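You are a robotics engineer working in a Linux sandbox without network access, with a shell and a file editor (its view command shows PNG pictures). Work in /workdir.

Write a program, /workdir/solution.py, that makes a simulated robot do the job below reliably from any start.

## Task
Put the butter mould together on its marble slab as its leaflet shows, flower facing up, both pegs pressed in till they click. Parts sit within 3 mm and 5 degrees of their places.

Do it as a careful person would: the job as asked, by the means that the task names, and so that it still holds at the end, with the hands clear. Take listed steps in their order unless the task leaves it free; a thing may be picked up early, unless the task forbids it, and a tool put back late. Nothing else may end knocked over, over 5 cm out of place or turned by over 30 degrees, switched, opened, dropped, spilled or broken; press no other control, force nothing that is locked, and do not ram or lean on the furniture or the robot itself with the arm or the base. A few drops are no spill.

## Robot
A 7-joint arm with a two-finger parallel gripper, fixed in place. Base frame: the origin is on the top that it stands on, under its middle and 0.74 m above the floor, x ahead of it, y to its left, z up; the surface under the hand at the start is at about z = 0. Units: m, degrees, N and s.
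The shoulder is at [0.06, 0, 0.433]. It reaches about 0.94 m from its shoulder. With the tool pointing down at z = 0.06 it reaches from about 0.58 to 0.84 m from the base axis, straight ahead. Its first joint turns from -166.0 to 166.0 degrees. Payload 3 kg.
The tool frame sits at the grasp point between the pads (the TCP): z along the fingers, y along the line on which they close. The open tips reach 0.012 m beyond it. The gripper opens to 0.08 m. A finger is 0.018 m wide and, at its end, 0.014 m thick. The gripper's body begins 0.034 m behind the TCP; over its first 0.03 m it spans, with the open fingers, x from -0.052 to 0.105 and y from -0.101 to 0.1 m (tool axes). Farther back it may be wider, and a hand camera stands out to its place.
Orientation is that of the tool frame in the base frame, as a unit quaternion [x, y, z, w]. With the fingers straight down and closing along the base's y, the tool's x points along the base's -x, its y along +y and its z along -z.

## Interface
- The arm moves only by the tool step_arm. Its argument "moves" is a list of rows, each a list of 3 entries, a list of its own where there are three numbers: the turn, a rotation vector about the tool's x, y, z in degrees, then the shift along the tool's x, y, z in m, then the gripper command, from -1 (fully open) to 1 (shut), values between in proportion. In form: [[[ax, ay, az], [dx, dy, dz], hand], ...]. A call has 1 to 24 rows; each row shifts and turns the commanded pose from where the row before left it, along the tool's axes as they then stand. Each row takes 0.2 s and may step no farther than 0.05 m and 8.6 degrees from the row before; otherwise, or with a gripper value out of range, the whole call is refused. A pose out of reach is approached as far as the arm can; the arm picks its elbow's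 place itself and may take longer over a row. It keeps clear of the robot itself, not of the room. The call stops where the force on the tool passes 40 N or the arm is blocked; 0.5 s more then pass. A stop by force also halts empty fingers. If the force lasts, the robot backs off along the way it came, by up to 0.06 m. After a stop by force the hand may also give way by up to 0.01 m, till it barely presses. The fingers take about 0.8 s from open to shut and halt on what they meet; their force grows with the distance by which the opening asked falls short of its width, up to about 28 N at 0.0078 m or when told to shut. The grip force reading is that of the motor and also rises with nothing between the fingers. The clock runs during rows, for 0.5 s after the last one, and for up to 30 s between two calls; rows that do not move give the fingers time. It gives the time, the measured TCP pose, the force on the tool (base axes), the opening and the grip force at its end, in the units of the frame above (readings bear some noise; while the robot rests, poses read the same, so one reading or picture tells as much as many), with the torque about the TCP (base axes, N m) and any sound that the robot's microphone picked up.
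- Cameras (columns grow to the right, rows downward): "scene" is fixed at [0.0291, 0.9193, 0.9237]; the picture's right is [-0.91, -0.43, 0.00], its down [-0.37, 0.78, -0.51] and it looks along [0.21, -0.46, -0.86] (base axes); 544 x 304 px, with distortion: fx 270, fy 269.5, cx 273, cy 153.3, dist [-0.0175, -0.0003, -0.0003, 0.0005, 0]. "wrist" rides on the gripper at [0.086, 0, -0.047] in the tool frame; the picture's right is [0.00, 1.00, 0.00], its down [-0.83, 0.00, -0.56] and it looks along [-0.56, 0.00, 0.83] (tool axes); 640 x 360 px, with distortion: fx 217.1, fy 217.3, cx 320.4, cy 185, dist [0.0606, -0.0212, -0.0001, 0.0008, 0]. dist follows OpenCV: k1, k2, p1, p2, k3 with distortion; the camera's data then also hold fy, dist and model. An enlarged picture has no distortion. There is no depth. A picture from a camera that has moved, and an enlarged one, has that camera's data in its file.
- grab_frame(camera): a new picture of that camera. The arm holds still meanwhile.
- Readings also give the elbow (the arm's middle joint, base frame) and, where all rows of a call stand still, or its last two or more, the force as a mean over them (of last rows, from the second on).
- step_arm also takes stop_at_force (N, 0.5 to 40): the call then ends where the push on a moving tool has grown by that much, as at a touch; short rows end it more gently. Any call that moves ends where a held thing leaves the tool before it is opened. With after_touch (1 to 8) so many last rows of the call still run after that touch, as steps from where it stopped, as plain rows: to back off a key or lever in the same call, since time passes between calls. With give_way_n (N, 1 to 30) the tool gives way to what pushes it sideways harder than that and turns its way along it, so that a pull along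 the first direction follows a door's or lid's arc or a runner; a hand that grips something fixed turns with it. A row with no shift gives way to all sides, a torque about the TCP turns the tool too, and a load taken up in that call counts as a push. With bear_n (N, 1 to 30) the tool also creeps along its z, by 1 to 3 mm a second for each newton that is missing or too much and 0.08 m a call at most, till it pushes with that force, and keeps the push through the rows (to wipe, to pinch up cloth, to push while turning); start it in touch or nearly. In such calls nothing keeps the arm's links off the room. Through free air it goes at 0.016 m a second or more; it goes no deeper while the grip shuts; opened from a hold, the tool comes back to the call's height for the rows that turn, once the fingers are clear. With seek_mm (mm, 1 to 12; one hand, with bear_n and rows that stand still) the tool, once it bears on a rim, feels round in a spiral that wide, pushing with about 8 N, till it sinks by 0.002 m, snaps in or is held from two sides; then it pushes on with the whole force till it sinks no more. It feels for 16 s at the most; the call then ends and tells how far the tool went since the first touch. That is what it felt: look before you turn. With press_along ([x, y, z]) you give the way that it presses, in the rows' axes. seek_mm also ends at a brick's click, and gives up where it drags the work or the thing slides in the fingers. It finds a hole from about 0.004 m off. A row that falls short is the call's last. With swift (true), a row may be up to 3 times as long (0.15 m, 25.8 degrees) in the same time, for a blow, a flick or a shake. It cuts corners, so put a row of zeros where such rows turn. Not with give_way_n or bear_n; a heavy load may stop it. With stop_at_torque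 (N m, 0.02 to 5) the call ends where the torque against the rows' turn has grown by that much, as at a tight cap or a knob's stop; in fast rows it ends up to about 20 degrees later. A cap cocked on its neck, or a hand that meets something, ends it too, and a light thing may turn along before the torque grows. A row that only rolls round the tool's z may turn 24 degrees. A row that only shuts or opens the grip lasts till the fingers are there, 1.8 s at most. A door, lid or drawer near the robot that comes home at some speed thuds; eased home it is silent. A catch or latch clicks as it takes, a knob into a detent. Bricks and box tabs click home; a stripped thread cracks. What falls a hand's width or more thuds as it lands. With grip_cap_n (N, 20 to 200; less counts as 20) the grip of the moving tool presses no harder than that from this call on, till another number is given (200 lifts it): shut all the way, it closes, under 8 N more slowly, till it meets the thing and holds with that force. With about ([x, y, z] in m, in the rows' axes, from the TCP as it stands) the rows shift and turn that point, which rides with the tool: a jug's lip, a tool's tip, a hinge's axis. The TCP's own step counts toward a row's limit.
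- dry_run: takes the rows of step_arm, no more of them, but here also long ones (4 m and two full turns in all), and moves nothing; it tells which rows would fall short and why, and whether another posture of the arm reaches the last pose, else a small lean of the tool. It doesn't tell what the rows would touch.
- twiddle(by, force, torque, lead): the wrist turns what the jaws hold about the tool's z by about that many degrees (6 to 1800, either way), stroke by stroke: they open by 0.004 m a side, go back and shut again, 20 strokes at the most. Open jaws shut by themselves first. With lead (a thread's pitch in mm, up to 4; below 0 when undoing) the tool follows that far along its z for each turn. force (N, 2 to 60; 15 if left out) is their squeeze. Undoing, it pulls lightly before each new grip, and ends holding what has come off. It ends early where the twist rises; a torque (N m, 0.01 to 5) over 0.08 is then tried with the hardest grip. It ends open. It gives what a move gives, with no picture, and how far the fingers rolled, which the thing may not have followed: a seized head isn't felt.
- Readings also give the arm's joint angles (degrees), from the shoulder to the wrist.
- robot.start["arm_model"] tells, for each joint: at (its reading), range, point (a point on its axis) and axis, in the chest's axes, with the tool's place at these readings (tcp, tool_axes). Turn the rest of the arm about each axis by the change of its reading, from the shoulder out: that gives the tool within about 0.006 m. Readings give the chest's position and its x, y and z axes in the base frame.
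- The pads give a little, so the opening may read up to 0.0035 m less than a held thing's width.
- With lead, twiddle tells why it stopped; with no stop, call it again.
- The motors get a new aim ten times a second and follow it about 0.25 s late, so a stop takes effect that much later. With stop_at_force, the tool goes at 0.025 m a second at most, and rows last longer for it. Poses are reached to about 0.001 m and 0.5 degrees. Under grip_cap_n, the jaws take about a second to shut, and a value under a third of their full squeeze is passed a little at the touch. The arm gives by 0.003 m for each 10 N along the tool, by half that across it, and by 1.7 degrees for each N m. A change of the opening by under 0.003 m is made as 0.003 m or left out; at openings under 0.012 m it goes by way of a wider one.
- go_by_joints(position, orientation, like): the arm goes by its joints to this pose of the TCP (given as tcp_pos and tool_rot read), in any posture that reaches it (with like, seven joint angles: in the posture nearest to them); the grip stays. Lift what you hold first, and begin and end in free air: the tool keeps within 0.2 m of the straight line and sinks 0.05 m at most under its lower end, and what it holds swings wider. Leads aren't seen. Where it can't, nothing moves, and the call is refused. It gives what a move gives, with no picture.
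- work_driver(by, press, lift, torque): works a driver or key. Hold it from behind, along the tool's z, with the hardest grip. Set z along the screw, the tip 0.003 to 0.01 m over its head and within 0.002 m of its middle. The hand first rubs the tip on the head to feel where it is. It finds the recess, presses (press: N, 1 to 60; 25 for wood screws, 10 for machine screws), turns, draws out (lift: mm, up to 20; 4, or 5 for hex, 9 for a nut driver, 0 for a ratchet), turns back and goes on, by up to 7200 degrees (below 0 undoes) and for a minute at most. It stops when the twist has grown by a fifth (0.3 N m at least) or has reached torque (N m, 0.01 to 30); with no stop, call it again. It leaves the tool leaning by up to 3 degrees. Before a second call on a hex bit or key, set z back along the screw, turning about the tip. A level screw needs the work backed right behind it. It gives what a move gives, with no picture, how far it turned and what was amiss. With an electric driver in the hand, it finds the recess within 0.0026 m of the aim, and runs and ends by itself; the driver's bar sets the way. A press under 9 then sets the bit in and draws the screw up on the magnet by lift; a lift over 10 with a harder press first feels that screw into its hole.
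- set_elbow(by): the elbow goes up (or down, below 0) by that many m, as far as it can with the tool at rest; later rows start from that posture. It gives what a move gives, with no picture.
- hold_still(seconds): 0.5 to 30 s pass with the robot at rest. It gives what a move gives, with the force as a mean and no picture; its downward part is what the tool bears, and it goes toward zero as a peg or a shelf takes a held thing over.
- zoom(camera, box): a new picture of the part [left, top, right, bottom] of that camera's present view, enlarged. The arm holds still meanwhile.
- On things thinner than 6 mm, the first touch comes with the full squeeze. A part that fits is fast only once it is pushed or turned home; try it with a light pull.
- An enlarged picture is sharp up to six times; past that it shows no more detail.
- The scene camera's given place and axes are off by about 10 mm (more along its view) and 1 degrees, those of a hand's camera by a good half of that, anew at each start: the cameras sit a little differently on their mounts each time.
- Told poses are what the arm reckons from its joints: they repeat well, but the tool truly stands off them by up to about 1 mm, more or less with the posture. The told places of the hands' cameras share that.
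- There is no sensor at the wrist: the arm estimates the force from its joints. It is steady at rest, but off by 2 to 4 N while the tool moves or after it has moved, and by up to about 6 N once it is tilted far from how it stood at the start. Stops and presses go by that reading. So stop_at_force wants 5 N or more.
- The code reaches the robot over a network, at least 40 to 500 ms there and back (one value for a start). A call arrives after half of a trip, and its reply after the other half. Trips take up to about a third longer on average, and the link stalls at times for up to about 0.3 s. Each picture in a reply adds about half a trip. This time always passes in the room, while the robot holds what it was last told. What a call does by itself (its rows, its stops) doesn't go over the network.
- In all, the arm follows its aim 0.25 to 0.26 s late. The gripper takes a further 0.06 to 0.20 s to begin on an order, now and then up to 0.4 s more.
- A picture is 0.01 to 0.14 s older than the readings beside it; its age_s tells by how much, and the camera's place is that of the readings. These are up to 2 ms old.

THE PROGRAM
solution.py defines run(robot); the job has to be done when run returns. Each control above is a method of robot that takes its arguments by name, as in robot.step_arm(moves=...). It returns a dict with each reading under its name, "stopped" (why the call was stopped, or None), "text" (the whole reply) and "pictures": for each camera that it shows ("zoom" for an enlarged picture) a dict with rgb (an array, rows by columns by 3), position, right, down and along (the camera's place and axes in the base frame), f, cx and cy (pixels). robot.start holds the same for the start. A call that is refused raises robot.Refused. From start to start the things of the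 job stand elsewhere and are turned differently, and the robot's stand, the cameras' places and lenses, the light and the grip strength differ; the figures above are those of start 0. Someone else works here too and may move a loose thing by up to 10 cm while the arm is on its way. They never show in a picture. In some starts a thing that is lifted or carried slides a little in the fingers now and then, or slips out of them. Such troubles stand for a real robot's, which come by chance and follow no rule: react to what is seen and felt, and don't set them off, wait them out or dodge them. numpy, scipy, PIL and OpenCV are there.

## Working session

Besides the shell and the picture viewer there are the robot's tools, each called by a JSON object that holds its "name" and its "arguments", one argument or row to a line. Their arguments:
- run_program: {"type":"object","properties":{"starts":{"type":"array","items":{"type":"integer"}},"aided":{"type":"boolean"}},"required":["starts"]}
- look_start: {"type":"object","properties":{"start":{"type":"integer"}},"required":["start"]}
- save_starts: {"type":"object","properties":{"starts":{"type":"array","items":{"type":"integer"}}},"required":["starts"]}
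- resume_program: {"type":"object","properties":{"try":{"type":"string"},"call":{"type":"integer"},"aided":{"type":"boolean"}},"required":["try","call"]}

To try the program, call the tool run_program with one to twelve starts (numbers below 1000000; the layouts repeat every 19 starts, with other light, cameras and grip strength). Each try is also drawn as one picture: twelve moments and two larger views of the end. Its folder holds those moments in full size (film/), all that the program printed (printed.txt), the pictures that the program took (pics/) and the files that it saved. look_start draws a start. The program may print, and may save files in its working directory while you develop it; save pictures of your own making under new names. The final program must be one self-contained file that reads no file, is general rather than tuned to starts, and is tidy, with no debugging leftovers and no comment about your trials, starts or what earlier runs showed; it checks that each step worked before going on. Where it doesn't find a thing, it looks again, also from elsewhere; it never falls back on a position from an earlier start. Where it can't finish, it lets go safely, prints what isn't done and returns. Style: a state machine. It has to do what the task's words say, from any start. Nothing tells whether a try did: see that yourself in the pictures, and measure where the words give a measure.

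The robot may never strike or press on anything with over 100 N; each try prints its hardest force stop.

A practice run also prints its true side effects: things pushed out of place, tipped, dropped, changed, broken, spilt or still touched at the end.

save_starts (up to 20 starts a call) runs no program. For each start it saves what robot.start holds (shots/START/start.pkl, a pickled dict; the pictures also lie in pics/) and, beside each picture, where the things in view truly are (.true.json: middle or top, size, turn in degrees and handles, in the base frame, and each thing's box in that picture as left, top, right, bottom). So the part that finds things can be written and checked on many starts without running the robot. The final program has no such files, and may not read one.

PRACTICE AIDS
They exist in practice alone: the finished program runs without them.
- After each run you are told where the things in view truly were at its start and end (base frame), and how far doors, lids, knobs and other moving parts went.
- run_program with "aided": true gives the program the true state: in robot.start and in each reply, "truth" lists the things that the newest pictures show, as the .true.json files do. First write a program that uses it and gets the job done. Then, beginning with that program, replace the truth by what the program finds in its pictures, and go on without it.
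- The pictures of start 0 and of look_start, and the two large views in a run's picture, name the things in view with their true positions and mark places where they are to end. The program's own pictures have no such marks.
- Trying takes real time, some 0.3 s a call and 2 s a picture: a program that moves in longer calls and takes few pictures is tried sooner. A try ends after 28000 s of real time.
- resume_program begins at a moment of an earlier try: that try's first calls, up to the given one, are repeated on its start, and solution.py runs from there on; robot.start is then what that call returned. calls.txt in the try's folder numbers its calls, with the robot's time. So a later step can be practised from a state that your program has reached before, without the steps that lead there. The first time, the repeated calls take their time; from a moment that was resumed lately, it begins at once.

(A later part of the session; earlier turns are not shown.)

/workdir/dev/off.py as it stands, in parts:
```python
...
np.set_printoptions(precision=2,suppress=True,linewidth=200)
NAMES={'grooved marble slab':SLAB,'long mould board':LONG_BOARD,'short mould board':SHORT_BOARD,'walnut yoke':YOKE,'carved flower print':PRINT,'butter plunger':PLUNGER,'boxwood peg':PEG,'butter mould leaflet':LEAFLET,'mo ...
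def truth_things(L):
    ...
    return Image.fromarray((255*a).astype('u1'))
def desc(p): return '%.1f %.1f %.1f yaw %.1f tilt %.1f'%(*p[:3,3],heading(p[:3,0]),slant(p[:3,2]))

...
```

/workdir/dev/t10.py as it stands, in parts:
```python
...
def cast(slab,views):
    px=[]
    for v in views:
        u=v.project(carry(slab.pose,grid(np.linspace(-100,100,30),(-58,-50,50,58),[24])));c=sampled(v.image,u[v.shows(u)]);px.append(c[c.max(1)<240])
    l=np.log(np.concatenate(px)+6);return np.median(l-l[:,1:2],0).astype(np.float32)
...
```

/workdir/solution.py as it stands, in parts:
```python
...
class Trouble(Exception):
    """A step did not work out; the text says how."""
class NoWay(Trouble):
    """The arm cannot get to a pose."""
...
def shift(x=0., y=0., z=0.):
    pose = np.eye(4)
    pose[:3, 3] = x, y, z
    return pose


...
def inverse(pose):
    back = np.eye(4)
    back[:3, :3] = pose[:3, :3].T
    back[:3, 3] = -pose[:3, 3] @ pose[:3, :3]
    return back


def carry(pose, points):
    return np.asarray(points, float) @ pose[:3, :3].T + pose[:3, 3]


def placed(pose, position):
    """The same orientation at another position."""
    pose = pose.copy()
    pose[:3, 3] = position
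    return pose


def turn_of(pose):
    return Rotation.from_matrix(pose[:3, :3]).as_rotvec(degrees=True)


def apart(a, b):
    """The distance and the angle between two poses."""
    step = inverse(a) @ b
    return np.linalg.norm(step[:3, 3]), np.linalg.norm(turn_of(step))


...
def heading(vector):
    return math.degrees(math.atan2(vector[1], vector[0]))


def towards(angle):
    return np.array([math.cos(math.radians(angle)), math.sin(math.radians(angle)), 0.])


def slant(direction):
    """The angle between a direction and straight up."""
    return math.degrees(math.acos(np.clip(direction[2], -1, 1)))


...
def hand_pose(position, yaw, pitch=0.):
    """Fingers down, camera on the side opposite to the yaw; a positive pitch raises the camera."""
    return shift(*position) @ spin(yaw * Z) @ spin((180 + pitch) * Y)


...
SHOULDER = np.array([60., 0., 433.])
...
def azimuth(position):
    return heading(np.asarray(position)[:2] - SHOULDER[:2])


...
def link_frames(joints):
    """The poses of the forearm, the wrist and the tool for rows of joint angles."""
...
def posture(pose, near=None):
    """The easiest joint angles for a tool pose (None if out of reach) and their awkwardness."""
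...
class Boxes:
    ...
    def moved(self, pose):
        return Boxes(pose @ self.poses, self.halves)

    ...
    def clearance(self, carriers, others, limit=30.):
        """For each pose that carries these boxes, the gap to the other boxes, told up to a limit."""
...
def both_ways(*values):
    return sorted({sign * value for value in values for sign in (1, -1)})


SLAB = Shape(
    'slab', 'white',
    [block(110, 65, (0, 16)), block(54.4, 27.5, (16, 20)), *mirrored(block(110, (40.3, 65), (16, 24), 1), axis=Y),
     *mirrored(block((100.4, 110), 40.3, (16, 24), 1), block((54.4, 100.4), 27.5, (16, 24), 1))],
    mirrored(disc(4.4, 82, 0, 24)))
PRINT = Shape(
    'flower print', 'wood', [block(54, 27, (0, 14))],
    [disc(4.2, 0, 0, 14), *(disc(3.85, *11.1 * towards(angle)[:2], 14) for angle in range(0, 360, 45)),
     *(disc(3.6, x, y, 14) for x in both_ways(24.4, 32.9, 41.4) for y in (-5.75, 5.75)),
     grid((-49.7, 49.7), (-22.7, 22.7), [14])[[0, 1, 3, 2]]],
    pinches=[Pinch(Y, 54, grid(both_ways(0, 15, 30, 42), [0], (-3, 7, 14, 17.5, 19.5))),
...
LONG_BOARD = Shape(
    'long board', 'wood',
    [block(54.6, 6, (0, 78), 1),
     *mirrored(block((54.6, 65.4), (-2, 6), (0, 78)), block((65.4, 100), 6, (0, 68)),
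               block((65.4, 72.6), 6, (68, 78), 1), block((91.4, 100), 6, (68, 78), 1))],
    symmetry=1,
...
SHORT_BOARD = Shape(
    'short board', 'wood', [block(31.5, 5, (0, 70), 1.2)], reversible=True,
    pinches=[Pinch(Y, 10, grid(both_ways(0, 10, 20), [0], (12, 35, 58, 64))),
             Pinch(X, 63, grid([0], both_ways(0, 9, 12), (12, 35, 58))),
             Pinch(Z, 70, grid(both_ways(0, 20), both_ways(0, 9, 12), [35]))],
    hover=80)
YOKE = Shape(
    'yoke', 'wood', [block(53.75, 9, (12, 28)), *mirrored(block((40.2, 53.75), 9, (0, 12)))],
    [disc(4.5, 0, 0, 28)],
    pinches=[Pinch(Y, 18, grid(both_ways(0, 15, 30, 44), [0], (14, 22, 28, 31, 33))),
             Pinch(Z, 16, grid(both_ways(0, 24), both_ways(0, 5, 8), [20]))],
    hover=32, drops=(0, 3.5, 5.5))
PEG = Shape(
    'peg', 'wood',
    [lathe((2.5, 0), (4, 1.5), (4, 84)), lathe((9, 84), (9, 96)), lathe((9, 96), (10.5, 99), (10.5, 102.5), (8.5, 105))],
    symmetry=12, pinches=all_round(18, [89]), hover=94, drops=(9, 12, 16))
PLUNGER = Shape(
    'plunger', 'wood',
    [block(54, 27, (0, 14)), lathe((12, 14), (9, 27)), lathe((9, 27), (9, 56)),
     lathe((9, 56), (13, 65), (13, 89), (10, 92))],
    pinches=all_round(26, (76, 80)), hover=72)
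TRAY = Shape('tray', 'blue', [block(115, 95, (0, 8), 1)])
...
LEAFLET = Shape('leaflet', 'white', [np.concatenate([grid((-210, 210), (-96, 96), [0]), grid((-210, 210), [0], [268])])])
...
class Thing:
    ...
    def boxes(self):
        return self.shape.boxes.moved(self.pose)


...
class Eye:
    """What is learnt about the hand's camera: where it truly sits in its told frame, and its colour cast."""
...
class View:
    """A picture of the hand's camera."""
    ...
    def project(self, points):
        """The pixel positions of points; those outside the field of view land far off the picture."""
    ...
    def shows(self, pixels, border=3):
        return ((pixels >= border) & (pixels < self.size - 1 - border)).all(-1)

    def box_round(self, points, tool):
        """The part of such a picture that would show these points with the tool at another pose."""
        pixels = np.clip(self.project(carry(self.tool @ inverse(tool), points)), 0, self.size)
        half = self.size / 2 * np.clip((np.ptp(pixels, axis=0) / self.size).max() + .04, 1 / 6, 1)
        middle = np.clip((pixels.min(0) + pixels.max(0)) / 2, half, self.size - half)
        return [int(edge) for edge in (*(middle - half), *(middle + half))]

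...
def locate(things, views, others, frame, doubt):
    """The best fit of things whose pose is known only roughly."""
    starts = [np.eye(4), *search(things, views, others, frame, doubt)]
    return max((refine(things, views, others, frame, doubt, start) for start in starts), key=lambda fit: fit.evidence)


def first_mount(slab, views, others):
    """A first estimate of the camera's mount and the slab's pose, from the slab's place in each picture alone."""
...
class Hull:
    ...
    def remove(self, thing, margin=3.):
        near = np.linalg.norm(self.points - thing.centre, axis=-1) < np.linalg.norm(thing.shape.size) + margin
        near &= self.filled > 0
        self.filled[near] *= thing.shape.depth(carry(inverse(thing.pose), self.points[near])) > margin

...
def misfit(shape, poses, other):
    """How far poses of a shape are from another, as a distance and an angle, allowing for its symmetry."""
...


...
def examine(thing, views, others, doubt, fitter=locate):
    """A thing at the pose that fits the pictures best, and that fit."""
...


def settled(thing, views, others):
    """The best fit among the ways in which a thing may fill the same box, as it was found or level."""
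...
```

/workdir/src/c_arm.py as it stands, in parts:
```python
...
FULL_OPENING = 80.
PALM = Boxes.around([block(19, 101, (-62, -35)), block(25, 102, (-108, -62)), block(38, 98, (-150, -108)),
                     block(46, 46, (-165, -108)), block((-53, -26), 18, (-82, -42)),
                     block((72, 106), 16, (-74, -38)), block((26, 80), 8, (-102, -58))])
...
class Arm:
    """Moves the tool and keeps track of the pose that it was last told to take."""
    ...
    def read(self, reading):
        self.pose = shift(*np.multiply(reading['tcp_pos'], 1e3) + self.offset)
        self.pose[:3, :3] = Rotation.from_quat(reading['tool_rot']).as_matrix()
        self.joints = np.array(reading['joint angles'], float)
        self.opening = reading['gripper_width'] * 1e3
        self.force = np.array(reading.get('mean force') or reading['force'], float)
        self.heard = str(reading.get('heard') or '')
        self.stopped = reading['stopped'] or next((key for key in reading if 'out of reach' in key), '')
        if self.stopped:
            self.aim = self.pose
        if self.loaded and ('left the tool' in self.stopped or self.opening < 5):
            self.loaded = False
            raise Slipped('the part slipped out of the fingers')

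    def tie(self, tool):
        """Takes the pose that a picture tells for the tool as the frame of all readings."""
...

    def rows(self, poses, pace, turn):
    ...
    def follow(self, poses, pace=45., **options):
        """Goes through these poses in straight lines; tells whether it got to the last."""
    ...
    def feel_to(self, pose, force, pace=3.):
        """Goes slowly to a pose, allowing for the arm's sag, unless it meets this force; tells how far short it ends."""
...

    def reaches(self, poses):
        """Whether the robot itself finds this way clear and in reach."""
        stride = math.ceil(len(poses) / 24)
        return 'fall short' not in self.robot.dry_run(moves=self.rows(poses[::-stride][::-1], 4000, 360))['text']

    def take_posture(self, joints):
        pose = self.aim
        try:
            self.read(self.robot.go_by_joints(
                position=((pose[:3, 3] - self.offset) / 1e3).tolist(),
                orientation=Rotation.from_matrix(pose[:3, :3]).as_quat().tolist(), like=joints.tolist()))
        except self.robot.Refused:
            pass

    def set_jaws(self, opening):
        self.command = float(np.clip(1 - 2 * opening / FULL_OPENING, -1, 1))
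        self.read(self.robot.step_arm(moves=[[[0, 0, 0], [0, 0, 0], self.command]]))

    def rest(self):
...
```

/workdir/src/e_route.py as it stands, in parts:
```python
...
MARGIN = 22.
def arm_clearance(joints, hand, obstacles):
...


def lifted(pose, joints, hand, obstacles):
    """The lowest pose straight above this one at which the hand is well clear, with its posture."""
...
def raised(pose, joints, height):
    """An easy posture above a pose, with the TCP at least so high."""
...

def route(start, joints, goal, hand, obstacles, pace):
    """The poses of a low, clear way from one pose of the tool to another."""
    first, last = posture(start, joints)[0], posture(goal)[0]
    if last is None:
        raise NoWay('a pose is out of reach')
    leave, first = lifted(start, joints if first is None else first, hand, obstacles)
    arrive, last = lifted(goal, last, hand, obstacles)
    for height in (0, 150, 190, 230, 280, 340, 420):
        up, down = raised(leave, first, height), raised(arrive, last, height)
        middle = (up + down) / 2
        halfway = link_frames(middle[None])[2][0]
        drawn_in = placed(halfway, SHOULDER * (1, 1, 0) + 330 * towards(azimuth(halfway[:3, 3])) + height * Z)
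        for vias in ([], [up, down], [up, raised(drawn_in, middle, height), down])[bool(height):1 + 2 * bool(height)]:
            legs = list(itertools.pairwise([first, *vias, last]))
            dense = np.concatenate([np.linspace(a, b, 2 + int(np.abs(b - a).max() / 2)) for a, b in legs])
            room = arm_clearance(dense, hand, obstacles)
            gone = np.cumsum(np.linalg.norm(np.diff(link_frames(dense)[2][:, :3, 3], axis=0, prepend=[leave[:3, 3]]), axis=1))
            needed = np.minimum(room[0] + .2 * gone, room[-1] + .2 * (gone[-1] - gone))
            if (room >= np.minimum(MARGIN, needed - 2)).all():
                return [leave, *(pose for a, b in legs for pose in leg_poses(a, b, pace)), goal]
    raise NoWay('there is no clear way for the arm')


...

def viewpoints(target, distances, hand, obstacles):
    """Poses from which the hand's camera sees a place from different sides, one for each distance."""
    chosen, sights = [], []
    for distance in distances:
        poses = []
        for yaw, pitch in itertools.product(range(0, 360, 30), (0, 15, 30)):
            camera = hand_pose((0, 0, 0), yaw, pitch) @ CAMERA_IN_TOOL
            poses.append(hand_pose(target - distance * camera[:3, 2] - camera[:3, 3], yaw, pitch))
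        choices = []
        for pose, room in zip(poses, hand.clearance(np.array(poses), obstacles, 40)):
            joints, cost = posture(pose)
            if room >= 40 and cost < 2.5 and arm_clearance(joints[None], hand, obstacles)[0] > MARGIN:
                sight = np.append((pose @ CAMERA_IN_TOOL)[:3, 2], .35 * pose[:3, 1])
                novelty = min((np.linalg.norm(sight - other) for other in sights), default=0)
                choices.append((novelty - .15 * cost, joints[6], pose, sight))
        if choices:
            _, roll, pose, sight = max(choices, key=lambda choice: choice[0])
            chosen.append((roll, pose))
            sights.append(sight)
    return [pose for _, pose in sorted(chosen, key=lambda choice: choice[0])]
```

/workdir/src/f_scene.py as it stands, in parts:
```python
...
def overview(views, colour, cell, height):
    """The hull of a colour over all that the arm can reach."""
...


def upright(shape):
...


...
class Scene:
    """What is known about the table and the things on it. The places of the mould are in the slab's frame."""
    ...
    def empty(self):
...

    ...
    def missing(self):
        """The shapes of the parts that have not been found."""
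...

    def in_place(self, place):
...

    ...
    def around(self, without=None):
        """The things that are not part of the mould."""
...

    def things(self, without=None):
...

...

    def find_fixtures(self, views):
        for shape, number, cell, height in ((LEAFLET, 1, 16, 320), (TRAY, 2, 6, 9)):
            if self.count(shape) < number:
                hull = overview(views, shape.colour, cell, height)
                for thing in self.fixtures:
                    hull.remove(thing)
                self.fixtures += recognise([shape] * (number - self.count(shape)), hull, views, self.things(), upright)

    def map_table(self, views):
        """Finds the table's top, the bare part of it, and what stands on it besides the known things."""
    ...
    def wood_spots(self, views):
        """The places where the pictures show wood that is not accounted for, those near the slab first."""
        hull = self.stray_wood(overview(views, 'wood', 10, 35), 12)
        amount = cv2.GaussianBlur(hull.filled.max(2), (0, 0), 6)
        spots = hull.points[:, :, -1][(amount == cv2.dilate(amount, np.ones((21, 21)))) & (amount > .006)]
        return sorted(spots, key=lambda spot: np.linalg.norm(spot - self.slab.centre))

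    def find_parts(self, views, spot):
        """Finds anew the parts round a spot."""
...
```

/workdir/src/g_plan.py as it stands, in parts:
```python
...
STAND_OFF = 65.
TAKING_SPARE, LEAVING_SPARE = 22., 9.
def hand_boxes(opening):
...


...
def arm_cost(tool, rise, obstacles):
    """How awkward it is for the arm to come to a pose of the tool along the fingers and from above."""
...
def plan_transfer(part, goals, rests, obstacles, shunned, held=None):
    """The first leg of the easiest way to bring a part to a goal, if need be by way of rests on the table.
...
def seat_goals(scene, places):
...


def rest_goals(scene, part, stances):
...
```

```bash
cd /workdir; cp -r src bak/src_2140; python - <<'E'
import re
# ---- arm: transit by joints
s=open('src/c_arm.py').read()
a=s.index('    def reaches(self, poses):'); b=s.index('    def set_jaws')
s=s[:a]+'''    def reaches(self, pose):
        """Whether the robot itself finds the straight way to a pose within its reach."""
        return 'fall short' not in self.robot.dry_run(moves=self.rows([pose], 4000, 360))['text']

    def take_posture(self, joints):
        pose = link_frames(joints[None])[2][0]
        self.read(self.robot.go_by_joints(
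            position=(pose[:3, 3] / 1e3).tolist(),
            orientation=Rotation.from_matrix(pose[:3, :3]).as_quat().tolist(), like=joints.tolist()))
        self.aim = self.pose
        if self.stopped:
            raise Trouble('the arm was stopped on its way')

'''+s[b:]
open('src/c_arm.py','w').write(s)
s=open('src/e_route.py').read()
a=s.index('def route(start'); b=s.index('def viewpoints')
s=s[:a]+'''def route(first, last, hand, obstacles):
    """The postures of a low, clear way from one posture of the arm to another."""
    start, end = link_frames(np.array([first, last]))[2]
    for height in (0, 150, 190, 230, 280, 340, 420):
        up, down = raised(start, first, height), raised(end, last, height)
        middle = (up + down) / 2
        halfway = link_frames(middle[None])[2][0]
        drawn_in = placed(halfway, SHOULDER * (1, 1, 0) + 330 * towards(azimuth(halfway[:3, 3])) + height * Z)
        for vias in ([], [up, down], [up, raised(drawn_in, middle, height), down])[bool(height):1 + 2 * bool(height)]:
            dense = np.vstack([first, hops([first, *vias, last], 2)])
            room = arm_clearance(dense, hand, obstacles)
            gone = np.cumsum(np.linalg.norm(np.diff(link_frames(dense)[2][:, :3, 3], axis=0, prepend=[start[:3, 3]]), axis=1))
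            needed = np.minimum(room[0] + .2 * gone, room[-1] + .2 * (gone[-1] - gone))
            if (room >= np.minimum(MARGIN, needed - 2)).all():
                return hops([first, *vias, last], 50)
    raise NoWay('there is no clear way for the arm')


def hops(corners, stride):
    """The postures on the way through some, such that no joint turns by more than a stride at a time."""
    return np.concatenate([np.linspace(a, b, 1 + math.ceil(np.abs(b - a).max() / stride - .01))[1:]
                           for a, b in itertools.pairwise(corners)])


'''+s[b:]
open('src/e_route.py','w').write(s)
E
cat > src/h_job.py <<'E'


# ------------------------------------------------------------------------------------------ job

MOST_SETBACKS = 30
SEEN = .5


class Job:
    """The state machine. Each state is a method that returns the next state."""

    def __init__(self, robot):
        self.robot, self.arm, self.eye, self.scene = robot, Arm(robot), Eye(), Scene()
        self.wide = View(robot.start['pictures']['wrist'], self.arm.opening, self.eye)
        self.arm.tie(self.wide.tool)
        self.views, self.leads, self.shunned = [], [], []
        self.transfer, self.setbacks, self.sweeps, self.tries = None, 0, 0, 0

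    def run(self):
        state = self.survey
        while state:
            try:
                state = state()
            except (Trouble, self.robot.Refused) as trouble:
                print(f'{state.__name__}: {trouble}')
                self.setbacks += 1
                state = self.recover

    # ------------------------------------------------------------------------- moving and looking

    @property
    def held(self):
        """The part in the fingers, as a list of one or none."""
        return [Thing(self.transfer.part.shape, self.arm.pose @ inverse(self.transfer.hold))] if self.arm.loaded else []

    @property
    def hand(self):
        return sum((part.boxes.moved(inverse(self.arm.pose)) for part in self.held), hand_boxes(self.arm.opening))

    def go(self, goal):
        """Rises till the hand is clear, goes over by the joints, and comes down to a pose."""
        arm, hand, obstacles = self.arm, self.hand, self.scene.obstacles()
        last = posture(goal)[0]
        if last is None:
            raise NoWay('a pose is out of reach')
        arm.follow([lifted(arm.aim, arm.joints, hand, obstacles)[0]], 20)
        for joints in route(arm.joints, lifted(goal, last, hand, obstacles)[1], hand, obstacles):
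            arm.take_posture(joints)
        if not arm.follow([goal], 20):
            raise Trouble('the arm was stopped on its way')

    def picture(self, points=None):
        """A picture of the hand's camera, enlarged round some points if they are given."""
        if points is None:
            picture = self.robot.grab_frame(camera='wrist')['pictures']['wrist']
        else:
            picture = self.robot.zoom(camera='wrist', box=self.wide.box_round(points, self.arm.pose))['pictures']['zoom']
        view = View(picture, self.arm.opening, self.eye)
        self.arm.tie(view.tool)
        return view

    def look_from(self, poses, points=None):
        views = []
        for pose in poses:
            with suppress(NoWay):
                self.go(pose)
                self.arm.rest()
                views.append(self.picture(points))
        if not views:
            raise NoWay('there is no place to look from')
        return views

    def look_round(self, spot, radius, distances):
        """Enlarged pictures of the surroundings of a spot, from several sides."""
        rim = [spot + radius * towards(angle) for angle in range(0, 360, 30)]
        return self.look_from(viewpoints(spot, distances, self.hand, self.scene.obstacles()), np.array(rim))

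    def sweep(self):
        """Wide pictures from high over the table, from other places each time."""
        self.sweeps += 1
        angles = np.arange(-84, 85, 28) + 14 * (self.sweeps % 3 - 1)
        stops = zip(angles, itertools.cycle([(380, 30), (540, 25)][::(-1) ** self.sweeps]))
        poses = [hand_pose(SHOULDER * (1, 1, 0) + reach * towards(angle) + 400 * Z, angle, pitch) for angle, (reach, pitch) in stops]
        return self.look_from(poses[::-1] if azimuth(self.arm.pose[:3, 3]) > 0 else poses)

    # ------------------------------------------------------------------------------------ finding

    def survey(self):
        self.arm.set_jaws(FULL_OPENING)
        self.views = self.sweep()
        self.scene.find_slab(self.views)
        return self.calibrate

    def calibrate(self):
        """Learns from the slab how the camera truly sits, and maps the table."""
        scene, slab = self.scene, self.scene.slab
        near = self.look_round(slab.centre, 150, (440, 440, 440))
        self.eye.mount, slab.pose = first_mount(slab, near, [])
        self.eye.calibrate(slab, near, [], (4, 2.5))
        scene.find_fixtures(self.views)
        scene.map_table(self.views)
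        near += self.look_round(slab.centre, 130, (280, 280, 200))
        if self.eye.calibrate(slab, near + self.views, scene.around(), (3, 2, 1.5)) < SEEN:
            scene.slab = None
            raise Trouble('the slab does not fit its pictures')
        self.leads = scene.wood_spots(self.views)
        return self.search

    def search(self):
        """Looks closely at the next place that may hold missing parts."""
        scene = self.scene
        if not self.leads:
            self.setbacks += 3
            self.views = self.sweep()
            scene.find_fixtures(self.views)
            self.leads = scene.wood_spots(self.views)
            if not self.leads:
                raise Trouble(f'no {scene.missing[0].name} was found')
        spot = placed(np.eye(4), self.leads.pop(0))[:3, 3] * (1, 1, 0) + 40 * Z
        scene.find_parts(self.look_round(spot, 190, (360, 360, 360)), spot)
        return self.search if scene.missing and self.leads else self.choose

    # ------------------------------------------------------------------------------------- taking

    def choose(self):
        """Plans how to bring a part to its place for the next step of the leaflet."""
        scene = self.scene
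        if not scene.empty:
            return self.inspect
        shape = scene.empty[0].shape
        parts = self.held or [part for part in scene.loose if part.shape is shape]
        if not parts:
            return self.search
        goals = seat_goals(scene, [place for place in scene.empty if place.shape is shape])
        held = self.transfer if self.arm.loaded else None
        for stances in ([], shape.stances):
            plans = [plan_transfer(part, goals, rest_goals(scene, part, stances), scene.obstacles(part), self.shunned, held)
                     for part in parts]
            if any(plans):
                self.transfer, self.tries = min(filter(None, plans), key=lambda plan: plan.cost), 0
                return self.bring if held else self.approach
        raise NoWay(f'there is no way to bring the {shape.name} to its place')

    def approach(self):
        """Goes up to the part and checks that it still stands as it did."""
        scene, part, hold = self.scene, self.transfer.part, self.transfer.hold
        self.arm.set_jaws(self.transfer.width + TAKING_SPARE)
        self.go(part.pose @ hold @ shift(z=-STAND_OFF))
        self.arm.rest()
        views = [self.picture(carry(part.pose, 1.2 * part.shape.corners - .2 * part.shape.centre))]
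        found, fit = examine(part, views, scene.things(part), np.array([4, 4, 1, 1, 1, 3]))
        if fit.support < SEEN:
            scene.loose.remove(part)
            self.leads.insert(0, part.centre)
            raise Trouble(f'the {part.shape.name} is not where it was')
        before, part.pose = part.pose, settled(found, views, scene.things(part)).pose
        return self.choose if max(apart(before, part.pose)) > 6 else self.grip

    def grip(self):
        arm, transfer = self.arm, self.transfer
        tool = transfer.part.pose @ transfer.hold
        self.shunned.append(tool)
        arm.follow([tool @ shift(z=-STAND_OFF)])
        if not arm.reaches(tool):
            raise NoWay(f'the {transfer.part.shape.name} is out of reach')
        if arm.feel_to(tool, 9, 5) > 3:
            arm.follow([tool @ shift(z=-STAND_OFF)], 15)
            raise Trouble('the fingers met something on their way in')
        arm.set_jaws(0)
        if abs(arm.opening + .6 - transfer.width) > 3.5:
            arm.set_jaws(transfer.width + TAKING_SPARE)
            arm.follow([tool @ shift(z=-STAND_OFF)], 15)
            raise Trouble(f'the fingers did not close squarely on the {transfer.part.shape.name}')
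        self.shunned.pop()
        self.scene.loose.remove(transfer.part)
        arm.loaded = True
        return self.bring

    # ------------------------------------------------------------------------------------ placing

    def above_goal(self, height):
        """The pose of the tool that holds the part so high over its goal."""
        return shift(z=height) @ self.transfer.goal.pose @ self.transfer.hold

    def bring(self):
        goal = self.transfer.goal
        if not goal.place:
            self.go(self.above_goal(30))
            return self.put_down
        self.go(self.above_goal(goal.place.shape.hover - goal.drop + 15))
        return self.align

    def measure(self):
        """Finds how the part sits in the fingers and where the mould stands; tells how well they fit."""
        scene, transfer = self.scene, self.transfer
        self.arm.rest()
        part = self.held[0]
        seat = shift(z=-transfer.goal.drop) @ transfer.goal.pose
        views = [self.picture(), self.picture(np.concatenate([carry(pose, part.shape.corners) for pose in (part.pose, seat)]))]
        turn = 4 if part.shape is PLUNGER else .7
        in_hand = locate([part], views, scene.things(), self.arm.pose, np.array([3, 1, 3, .7, 4, turn]))
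        part.pose = in_hand.motion @ part.pose
        mould = locate(scene.mould(), views, [part, *scene.around()], shift(*scene.slab.centre), np.array([2, 2, 1.5, .2, .2, 1]))
        transfer.hold = inverse(part.pose) @ self.arm.pose
        scene.slab.pose, transfer.goal.pose = mould.motion @ scene.slab.pose, mould.motion @ transfer.goal.pose
        return in_hand.support, mould.support

    def align(self):
        """Brings the part right over its place, by looking at both."""
        arm, goal = self.arm, self.transfer.goal
        for _ in range(5):
            self.measure()
            over = self.above_goal(goal.place.shape.hover - goal.drop - 4)
            if max(apart(arm.pose, over)) < .5:
                break
            arm.feel_to(over, 9)
        return self.insert

    def insert(self):
        arm, goal = self.arm, self.transfer.goal
        beyond = 0 if goal.drop else 1.5
        if arm.feel_to(self.above_goal(-beyond), 9) < beyond + 2:
            return self.release
        arm.follow([self.above_goal(goal.place.shape.hover - goal.drop)], 10)
        self.tries += 1
        if self.tries < 4:
            return self.align
        self.shunned.append(self.above_goal(0))
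        raise Trouble(f'the {goal.place.shape.name} does not go into its place')

    def let_go(self):
        arm = self.arm
        arm.loaded = False
        arm.set_jaws(self.transfer.width + LEAVING_SPARE)
        arm.follow([arm.aim @ shift(z=-STAND_OFF)], 12)

    def put_down(self):
        """Sets the part on the table, to be taken anew."""
        self.arm.feel_to(self.above_goal(-10), 7)
        part = self.held[0]
        self.let_go()
        self.scene.loose.append(part)
        return self.choose

    def release(self):
        place = self.transfer.goal.place
        self.let_go()
        self.scene.filled.append(place)
        return self.press if place.shape is PEG else self.verify

    def press(self):
        """Presses a peg in with the shut fingertips till it clicks."""
        arm, scene, place = self.arm, self.scene, self.transfer.goal.place
        top = carry(scene.in_place(place).pose, PEG.size * Z)
        arm.set_jaws(0)
        tool = fingertips_on(top, scene.obstacles())
        self.go(shift(z=30) @ tool)
        arm.feel_to(shift(z=-9) @ tool, 30)
        print('press', arm.heard, arm.stopped, (arm.pose - tool)[:3, 3], arm.force)
        arm.follow([shift(z=45) @ tool], 15)
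        arm.set_jaws(FULL_OPENING / 2)
        return self.verify

    # ----------------------------------------------------------------------------------- checking

    def astray(self, place, views):
        """The part of a place as the pictures show it, and whether it is off that place."""
        scene = self.scene
        part, others = scene.in_place(place), scene.mould(place) + scene.around()
        found, fit = examine(part, views, others, np.array([2, 2, 3, 1.5, 1.5, 2]))
        distance, angle = misfit(part.shape, found.pose, part.pose)
        print('check', part.shape.name, (inverse(part.pose) @ found.pose)[:3, 3].round(1), round(angle, 1), round(fit.support, 2))
        return found, fit.support < SEEN or distance > 2.5 or angle > 4

    def verify(self):
        place = self.transfer.goal.place
        self.arm.rest()
        self.astray(place, [self.picture()])
        return self.choose

    def inspect(self):
        scene = self.scene
        views = self.look_round(scene.slab.centre + 50 * Z, 130, (280, 280, 280))
        for place in scene.filled:
            self.astray(place, views)
        return self.finish

    def recover(self):
        if self.setbacks > MOST_SETBACKS:
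            return self.finish
        return self.choose if self.scene.table is not None and self.scene.slab else self.survey

    def finish(self):
        for place in self.scene.empty:
            print(f'not done: {place.shape.name}')
        return None


def run(robot):
    Job(robot).run()
E
python - <<'E'
s=open('/workdir/src/f_scene.py').read()
s=s.replace('''    def find_fixtures(self, views):''','''    def find_slab(self, views):
        """Finds the slab in wide pictures, each taken alone, as the camera's mount may not be known yet."""
        guesses = [Thing(SLAB, pose) for pose in overview(views, 'white', 8, 60).guesses(SLAB, upright(SLAB), 5)]
        fits = [examine(guess, [view], [], np.array([12, 12, 7, .6, .6, 5]))
                for guess in guesses for view in views if view.shows(view.project(guess.centre), 30)]
        fits = [(slab, fit) for slab, fit in fits if fit.support > .55]
        if not fits:
            raise Trouble('the slab was not found')
        self.slab = max(fits, key=lambda pair: pair[1].evidence)[0]

    def find_fixtures(self, views):''')
open('/workdir/src/f_scene.py','w').write(s)
s=open('/workdir/src/g_plan.py').read()
s+='''

def fingertips_on(point, obstacles):
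    """The easiest pose of the tool in which the shut fingertips bear on a point from above."""
    tools = np.array([hand_pose(point, yaw, pitch) @ shift(9 * np.sign(pitch), 0, -12)
                      for yaw in range(0, 360, 15) for pitch in both_ways(0, 10, 20, 30, 45)])
    tools = tools[PALM.clearance(tools, obstacles) > 6]
    costs = [arm_cost(tool, 40, obstacles) + slant(-tool[:3, 2]) / 8 for tool in tools]
    if not np.isfinite(costs).any():
        raise NoWay('the fingertips cannot get there')
    return tools[np.argmin(costs)]
'''
open('/workdir/src/g_plan.py','w').write(s)
E
cat > dev/tail.py <<'E'


# ======================================================================= development only
import pickle, time, traceback, copy
np.set_printoptions(precision=1, suppress=True, linewidth=200)
NAMES = {'grooved marble slab': SLAB, 'long mould board': LONG_BOARD, 'short mould board': SHORT_BOARD, 'walnut yoke': YOKE,
         'carved flower print': PRINT, 'butter plunger': PLUNGER, 'boxwood peg': PEG, 'butter mould leaflet': LEAFLET,
         'mould parts board': TRAY, 'mould board rack': TRAY}
LOG = []
TXT = open('log.txt', 'w')
def say(*a):
    print(*a, file=TXT, flush=True)
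_print = print
def print(*a, **k):
    _print(*a, **k)
    if 'file' not in k: _print('   !!', *a, file=TXT, flush=True)
def desc(p): return '%.1f %.1f %.1f yaw %.1f tilt %.1f' % (*p[:3, 3], heading(p[:3, 0]), slant(p[:3, 2]))
def plain(t): return None if t is None else (t.shape.name, t.pose.copy())
class Spy:
    def __init__(self, robot):
        self.r, self.start, self.Refused, self.n, self.t, self.truth, self.job = robot, robot.start, robot.Refused, 0, 0, None, None
    def __getattr__(self, name):
        def call(**k):
            self.n += 1
            try:
                r = getattr(self.r, name)(**k)
            except self.Refused as e:
                say('   #%d %s REFUSED %s' % (self.n, name, e)); raise
            self.t = r.get('t', self.t)
            if r.get('truth'): self.truth = r['truth']
            e = dict(n=self.n, call=name, args=k, reply={a: b for a, b in r.items() if a not in ('pictures', 'text', 'arm_model')})
            for cam, p in (r.get('pictures') or {}).items():
                j, sc = self.job, self.job.scene
                e['pic'] = dict(cam=cam, data={a: b for a, b in p.items() if a != 'rgb'}, opening=j.arm.opening, mount=j.eye.mount.copy(), cast=j.eye.cast.copy(),
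                                state=self.state, slab=plain(sc.slab), loose=[plain(t) for t in sc.loose], fixtures=[plain(t) for t in sc.fixtures],
                                filled=[sc.places.index(t) for t in sc.filled], held=[plain(t) for t in j.held], tool=j.arm.pose.copy(),
                                part=plain(j.transfer.part) if j.transfer else None, goal=j.transfer.goal.pose.copy() if j.transfer else None)
            LOG.append(e)
            if name == 'dry_run':
                if 'fall short' in r['text']: say('   #%d dry_run %s' % (self.n, r['text'][:300]))
            elif r.get('stopped') or r.get('heard') or 'out of reach' in r['text']:
                say('   #%d %s stopped=%s heard=%s f=%s tcp=%s w=%.1f q=%s' % (self.n, name, r.get('stopped'), r.get('heard'), r.get('force'), np.array(r['tcp_pos']) * 1e3, r['gripper_width'] * 1e3, np.round(r['joint angles'])))
            if name == 'go_by_joints' and np.abs(np.array(r['joint angles']) - k['like']).max() > 6:
                say('   #%d posture off' % self.n, np.array(k['like']), np.array(r['joint angles']))
            return r
        return call
def versus(thing):
    T = SPY.truth or []
    T = T if isinstance(T, list) else T['things']
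    c = [t for t in T if NAMES.get(t['name']) is thing.shape]
    if not c: return ''
    mid = carry(thing.pose, (thing.shape.corners.max(0) + thing.shape.corners.min(0)) / 2)
    t = min(c, key=lambda t: np.linalg.norm(np.array(t['centre']) * 1e3 - mid))
    yaw = t.get('yaw', 0) + (90 if thing.shape is YOKE else 180 if thing.shape is LONG_BOARD else 0)
    per = 360 if thing.shape is LONG_BOARD else 180
    return '[err %s %.0f truetilt %s]' % (mid - np.array(t['centre']) * 1e3, 0 if thing.shape.round else (heading(thing.pose[:3, 0]) - yaw + per / 2) % per - per / 2, t.get('tilt'))
def traced(cls, name, after=None):
    f = getattr(cls, name)
    def g(self, *a, **k):
        t0 = time.process_time()
        if cls is Job and name in STATES:
            SPY.state = name; say('%s #%d t=%.0f' % (name.upper(), SPY.n, SPY.t))
        r = f(self, *a, **k)
        if after: after(self, r, *a)
        if time.process_time() - t0 > 4: say('   (%s took %.0f s cpu)' % (name, time.process_time() - t0))
        return r
    g.__name__ = name
    setattr(cls, name, g)
def listing(things):
    for t in things: say('     ', t.shape.name, desc(t.pose), versus(t))
def plan_text(j, r):
    t = j.transfer
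    if t and r and r.__name__ in ('approach', 'bring'):
        q = [posture(p @ t.hold)[0] for p in (t.part.pose, t.goal.pose)]
        say('   plan', t.part.shape.name, 'cost %.1f' % t.cost, 'hold', t.hold[:3, 3], 'tilt %.0f' % slant(-(t.part.pose @ t.hold)[:3, 2]), 'w', t.width, 'drop', t.goal.drop, 'seat' if t.goal.place else 'rest ' + desc(t.goal.pose), 'q', *[None if a is None else a.round() for a in q])
def measured(j, r):
    t = j.transfer
    d = inverse(t.goal.pose) @ j.held[0].pose
    say('   #%d sup %s off %s %s hold %s %s slab %s' % (SPY.n, '%.2f %.2f' % tuple(r)[:2] if r else '', d[:3, 3], turn_of(d), t.hold[:3, 3], '%.1f' % slant(-t.hold[:3, 2]), desc(j.scene.slab.pose)), versus(j.held[0]), versus(j.scene.slab))
STATES = [n for n in 'survey calibrate search choose approach grip bring align insert put_down release press verify inspect recover finish relocate make_room slide give_up review'.split() if hasattr(Job, n)]
AFTER = dict(survey=lambda j, r: listing([j.scene.slab]),
             calibrate=lambda j, r: (listing(j.scene.things()), say('   mount', j.eye.mount[:3, 3], turn_of(j.eye.mount).round(2).tolist(), 'cast', j.eye.cast.round(2).tolist(), 'unknown', len(j.scene.unknown.poses), 'leads', *j.leads)),
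             search=lambda j, r: listing(j.scene.loose), choose=plan_text,
             approach=lambda j, r: listing([j.transfer.part]),
             grip=lambda j, r: say('   width %.1f' % j.arm.opening, 'q', j.arm.joints.round()),
             insert=lambda j, r: say('   ends', (inverse(j.transfer.goal.pose) @ j.held[0].pose)[:3, 3], j.arm.force, 'q', j.arm.joints.round()))
for n in STATES: traced(Job, n, AFTER.get(n))
traced(Job, 'measure', measured)
def run(robot):
    global SPY
    SPY = Spy(robot)
    SPY.job = Job(SPY)
    t0 = time.time()
    try:
        SPY.job.run()
    except Exception:
        say(traceback.format_exc()); _print(traceback.format_exc()[-600:])
    finally:
        pickle.dump(LOG, open('log.pkl', 'wb'))
        _print('calls', SPY.n, 'sim', SPY.t, 'real %.0f' % (time.time() - t0), 'cpu %.0f' % time.process_time(), 'setbacks', SPY.job.setbacks)
E
cat > mk.sh <<'E'
#!/bin/bash
# mk.sh dev | final
cd /workdir
if [ "$1" = final ]; then cat src/*.py > solution.py; else cat src/*.py dev/tail.py > solution.py; fi
python -c "import ast;ast.parse(open('solution.py').read())" && wc -l solution.py
E
chmod +x mk.sh; ./mk.sh dev; cd /tmp && python -c "
import sys;sys.path.insert(0,'/workdir');import solution"
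```

```text
1748 solution.py
```

{"name": "run_program", "arguments": {
  "starts": [6],
  "aided": true
}}

```text
start 6: the program ran to its end; ended at 2034 s after 1455 calls; force stops 0; side effects: none; picture: runs/021_start6/film.png
truly, at the start (base frame, m): grooved marble slab middle [0.31, 0.48, 0.012], turned -90.0 degrees; long mould board middle [0.31, 0.738, 0.047], turned -90.0 degrees; short mould board middle [0.25, 0.793, 0.043], turned -90.0 degrees; walnut yoke middle [0.28, 0.18, 0.022], turned -90.0 degrees; long mould board middle [0.37, 0.737, 0.047], turned 90.0 degrees; short mould board middle [0.249, 0.683, 0.043], turned -90.0 degrees; walnut yoke middle [0.28, 0.13, 0.022], turned -90.0 degrees; carved flower print middle [0.26, 0.277, 0.015], turned -90.0 degrees; butter plunger middle [0.355, 0.277, 0.054], turned -90.0 degrees; boxwood peg middle [0.37, 0.18, 0.06], turned 180.0 degrees; boxwood peg middle [0.37, 0.13, 0.06], turned 180.0 degrees; teal swim shorts middle [0.545, 0.029, 0.031], its own corners (two of the hem, then the upper outer ends) [[0.502, 0.061, 0.001], [0.532, -0.051, 0.001], [0.578, -0.013, 0.004], [0.599, 0.022, 0.001]], the middle of its top edge [0.655, 0.006, 0.02], 24% lying open; mould parts board middle [0.31, 0.225, 0.017], turned -90.0 degrees; butter mould leaflet middle [0.538, 0.496, 0.133], turned -85.0 degrees
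truly, at the end (base frame, m): grooved marble slab middle [0.31, 0.48, 0.012], turned -90.0 degrees; long mould board middle [0.31, 0.738, 0.047], turned -90.0 degrees; short mould board middle [0.25, 0.793, 0.043], turned -90.0 degrees; walnut yoke middle [0.28, 0.18, 0.022], turned -90.0 degrees; long mould board middle [0.37, 0.737, 0.047], turned 90.0 degrees; short mould board middle [0.249, 0.683, 0.043], turned -90.0 degrees; walnut yoke middle [0.28, 0.13, 0.022], turned -90.0 degrees; carved flower print middle [0.31, 0.48, 0.027], turned -90.0 degrees; butter plunger middle [0.355, 0.277, 0.054], turned -90.0 degrees; boxwood peg middle [0.37, 0.18, 0.06], turned 180.0 degrees; boxwood peg middle [0.37, 0.13, 0.06], turned 180.0 degrees
search: it found no way there; nothing moved
check flower print [0.1 0.5 0.5] 0.6 0.83
search: it found no way there; nothing moved
search: it found no way there; nothing moved
search: it found no way there; nothing moved
not done: long board
not done: long board
not done: short board
not done: short board
not done: yoke
not done: yoke
not done: peg
not done: peg
not done: plunger
calls 1455 sim 2033.7 real 7121 cpu 334 setbacks 34
```

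```bash
cd /workdir; head -c 7000 runs/021_start6/log.txt
```

```text
SURVEY #0 t=0
   #3 posture off [ 50.8   2.3   0.9 124.7   0.2  65.5   9.4] [ 33.9   2.4  18.  124.6  -0.6  65.6  10.2]
      slab 315.7 473.8 11.0 yaw 90.1 tilt 0.2 [err [ 5.7 -6.3 11. ] 0 truetilt 0]
   (survey took 5 s cpu)
CALIBRATE #37 t=38
   #48 posture off [  43.4   -0.7    7.   133.8    0.2   41.8 -109.8] [  52.6   -0.7   -2.2  133.8    0.1   41.9 -109.5]
      slab 309.7 480.8 0.1 yaw 90.0 tilt 0.1 [err [-0.3  0.8  0.1] -0 truetilt 0]
      leaflet 537.2 497.5 2.1 yaw 94.8 tilt 0.1 [err [-0.7  1.9  3.1] -0 truetilt 0]
      tray 309.6 225.8 0.3 yaw 89.9 tilt 0.1 [err [ -0.4   0.8 -12.7] -0 truetilt 0]
      tray 308.8 738.1 0.1 yaw 89.6 tilt 0.0 [err [-1.2  0.1 -4.9] -0 truetilt 0]
   mount [ 4.7 -0.  11.3] [-0.12, 0.46, 0.09] cast [-0.029999999329447746, 0.0, -0.009999999776482582] unknown 27 leads [290 680  34] [300 250  34] [-100  610   34] [670 170  34] [ 480 -120   34]
   (calibrate took 15 s cpu)
SEARCH #83 t=112
      short board 248.6 683.8 7.9 yaw 89.5 tilt 0.0 [err [-0.4  0.8 -0.1] -1 truetilt 0]
      short board 302.0 700.1 8.3 yaw 89.6 tilt 0.6 [err [53.3 17.4  0.3] -0 truetilt 0]
      peg 316.7 676.4 5.5 yaw -0.3 tilt 1.1 [err [-54.2 496.8  -2. ] 0 truetilt 0]
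      peg 351.6 673.1 5.9 yaw -0.3 tilt 3.4 [err [-21.1 491.4  -1.7] 0 truetilt 0]
   (search took 17 s cpu)
SEARCH #104 t=137
   #117 posture off [ 50.5  -5.    1.1 143.6 -11.4  59.  -71.9] [ 42.4  -5.1   9.2 143.7 -10.6  58.9 -72.7]
      short board 248.6 683.8 7.9 yaw 89.5 tilt 0.0 [err [-0.4  0.8 -0.1] -1 truetilt 0]
      short board 302.0 700.1 8.3 yaw 89.6 tilt 0.6 [err [53.3 17.4  0.3] -0 truetilt 0]
      peg 316.7 676.4 5.5 yaw -0.3 tilt 1.1 [err [-54.2 496.8  -2. ] 0 truetilt 0]
      peg 351.6 673.1 5.9 yaw -0.3 tilt 3.4 [err [-21.1 491.4  -1.7] 0 truetilt 0]
      flower print 259.8 277.7 8.0 yaw 90.0 tilt 0.4 [err [-0.1  0.8  0. ] 0 truetilt 0]
      plunger 354.7 277.7 7.8 yaw 90.0 tilt 0.1 [err [-0.3  0.7 -0.2] 0 truetilt 0]
      yoke 279.5 180.1 7.4 yaw -0.2 tilt 1.1 [err [-0.4  0.3 -0.6] -0 truetilt 0]
      yoke 279.7 130.4 7.8 yaw 0.0 tilt 0.8 [err [-0.3  0.5 -0.3] 0 truetilt 0]
   (search took 12 s cpu)
SEARCH #127 t=183
   #130 posture off [ 59.9   0.9  23.6 128.6  16.8  49.  -21.5] [ 53.1   1.1  30.5 128.4  16.4  49.3 -21.2]
   #146 go_by_joints REFUSED it found no way there; nothing moved
   !! search: it found no way there; nothing moved
RECOVER #146 t=218
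CHOOSE #146 t=218
   plan flower print cost 2.1 hold [40.   0.  17.5] tilt 10 w 54 drop 2 seat q [ 66.  38.  -7. 145.  -7.   6. -22.] [ 67.  49.  -2. 107.  -5.  33. -20.]
APPROACH #146 t=218
      flower print 259.6 277.9 7.6 yaw 90.1 tilt 0.8 [err [-0.5  0.9 -0.4] 0 truetilt 0]
GRIP #152 t=225
   width 53.3 q [ 66.  38.  -7. 146. -10.   4. -20.]
BRING #156 t=231
ALIGN #159 t=235
   #162 sup 0.83 0.97 off [ 0.4 -0.8 34.6] [0.4 0.9 0.1] hold [39.6 -0.1 17.2] 9.3 slab 309.4 480.8 0.1 yaw 89.9 tilt 0.0 [err [-0.7  1.3 -0.3] -0 truetilt 1] [err [-0.6  0.8  0.1] -0 truetilt 0]
   #166 sup 0.81 0.95 off [-0.2  0.3 14.2] [0.1 0.  0. ] hold [39.6 -0.1 17.2] 9.3 slab 309.4 480.8 -0.0 yaw 89.9 tilt 0.1 [err [-1.   0.5  0.2] -0 truetilt 0] [err [-0.6  0.7 -0. ] -0 truetilt 0]
INSERT #166 t=241
   ends [ 0.   0.3 -0.4] [ 0.   1.  -0.7] q [ 65.  49.  -0. 108.  -8.  32. -18.]
RELEASE #167 t=244
VERIFY #169 t=247
   !! check flower print [0.1 0.5 0.5] 0.6 0.83
CHOOSE #171 t=248
SEARCH #171 t=248
   #174 posture off [ 82.3  -0.6 -46.5 143.4  -3.7  41.3 -66. ] [ 74.8  -0.4 -39.1 143.3  -3.1  41.4 -66.4]
      short board 248.6 683.8 7.9 yaw 89.5 tilt 0.0 [err [-0.4  0.8 -0.1] -1 truetilt 0]
      short board 302.0 700.1 8.3 yaw 89.6 tilt 0.6 [err [53.3 17.4  0.3] -0 truetilt 0]
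      peg 316.7 676.4 5.5 yaw -0.3 tilt 1.1 [err [-54.2 496.8  -2. ] 0 truetilt 0]
      peg 351.6 673.1 5.9 yaw -0.3 tilt 3.4 [err [-21.1 491.4  -1.7] 0 truetilt 0]
      plunger 354.7 277.7 7.8 yaw 90.0 tilt 0.1 [err [-0.3  0.7 -0.2] 0 truetilt 0]
      yoke 279.5 180.1 7.4 yaw -0.2 tilt 1.1 [err [-0.4  0.3 -0.6] -0 truetilt 0]
      yoke 279.7 130.4 7.8 yaw 0.0 tilt 0.8 [err [-0.3  0.5 -0.3] 0 truetilt 0]
SEARCH #192 t=273
   #205 posture off [  -9.4    1.6  -19.9  140.1    0.9   38.4 -120. ] [ -21.6    1.4   -7.7  140.3    0.6   38.2 -119.5]
   #212 posture off [ -7.3  -4.1  -4.9 146.9  -0.2  37.2   5.9] [-13.8  -4.2   1.8 147.1   0.4  36.8   5.6]
      short board 248.6 683.8 7.9 yaw 89.5 tilt 0.0 [err [-0.4  0.8 -0.1] -1 truetilt 0]
      short board 302.0 700.1 8.3 yaw 89.6 tilt 0.6 [err [53.3 17.4  0.3] -0 truetilt 0]
      peg 316.7 676.4 5.5 yaw -0.3 tilt 1.1 [err [-54.2 496.8  -2. ] 0 truetilt 0]
      peg 351.6 673.1 5.9 yaw -0.3 tilt 3.4 [err [-21.1 491.4  -1.7] 0 truetilt 0]
      plunger 354.7 277.7 7.8 yaw 90.0 tilt 0.1 [err [-0.3  0.7 -0.2] 0 truetilt 0]
      yoke 279.5 180.1 7.4 yaw -0.2 tilt 1.1 [err [-0.4  0.3 -0.6] -0 truetilt 0]
      yoke 279.7 130.4 7.8 yaw 0.0 tilt 0.8 [err [-0.3  0.5 -0.3] 0 truetilt 0]
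CHOOSE #217 t=307
SEARCH #217 t=307
      plunger 354.7 277.7 7.8 yaw 90.0 tilt 0.1 [err [-0.3  0.7 -0.2] 0 truetilt 0]
      yoke 279.5 180.1 7.4 yaw -0.2 tilt 1.1 [err [-0.4  0.3 -0.6] -0 truetilt 0]
      yoke 279.7 130.4 7.8 yaw 0.0 tilt 0.8 [err [-0.3  0.5 -0.3] 0 truetilt 0]
      short board 248.3 683.8 8.0 yaw 89.6 tilt 0.2 [err [-0.6  0.9 -0. ] -0 truetilt 0]
      short board 301.2 700.7 9.0 yaw 89.8 tilt 0.7 [err [52.6 17.8  1. ] -0 truetilt 0]
      peg 313.7 676.1 5.3 yaw -0.1 tilt 1.3 [err [-56.6 497.2  -2.2] 0 truetilt 0]
      peg 314.3 643.9 4.7 yaw -0.3 tilt 2.0 [err [-53.9 463.7  -2.8] 0 truetilt 0]
   (search took 13 s cpu)
SEARCH #273 t=368
   #284 posture off [  32.1    1.7    6.4  139.9   -2.2   38.7 -154.7] [  25.2    1.7   13.1  139.9   -2.3   38.6 -154.6]
      short board 248.3 683.8 8.0 yaw 89.6 tilt 0.2 [err [-0.6  0.9 -0. ] -0 truetilt 0]
      short board 301.2 700.7 9.0 yaw 89.8 tilt 0.7 [err [52.6 17.8  1. ] -0 truetilt 0]
      peg 313.7 676.1 5.3 yaw -0.1 tilt 1.3 [err [-56.6 497.2  -2.2] 0 truetilt 0]
      peg 314.3 643.9 4.7 yaw -0.3 tilt 2.0 [err [-53.9 463.7  -2.8] 0 truetilt 0]
      plunger 354.5 277.9 7.8 yaw 89.9 tilt 0.1 [err [-0.4  0.9 -0.2] -0 truetilt 0]
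      yoke 279.6 130.8 7.6 yaw -180.0 tilt 0.2 [err [-0.4  0.9 -0.4] 0 truetilt 0]
      yoke 279.5 180.3 7.6 yaw -0.1 tilt 1.3 [err [-0.4  0.6 -0.4] -0 truetilt 0]
   (search took 9 s cpu)
SEARCH #297 t=410
      short board 248.3 683.8 8.0 yaw 89.6 tilt 0.2 [err [-0.6  0.9 -0. ] -0 truetilt 0]
      short board 301.2 700.7 9.0 yaw 89.8 tilt 0.7 [err [52.6 17.8  1. ] -0 truetilt 0]
      peg 313.7 676.1 5.3 yaw -0.1 tilt 1.3 [err [-56.6 497.2  -2.2] 0 truetilt 0]
      peg 314.3 643.9 4.7 yaw -0.3 tilt 2.0 [err [-53.9 463.7  -2.8] 0 truetilt 0]
      plunger 354.5 277.9 7.8 yaw 89.9 tilt 0.1 [err [-0.4  0.9 -0.2] -0 truetilt 0]
      yoke 279.6 130.8 7.6 yaw -180.0 tilt 0.2 [err [-0.4  0.9 -0.4] 0 truetilt 0]
      yoke 279.5 180.3 7.6 yaw -0.1 tilt 1.3 [err [-0.4  0.6 -0.4] -0 truetilt 0]
SEARCH #319 t=444
      short board 248
```

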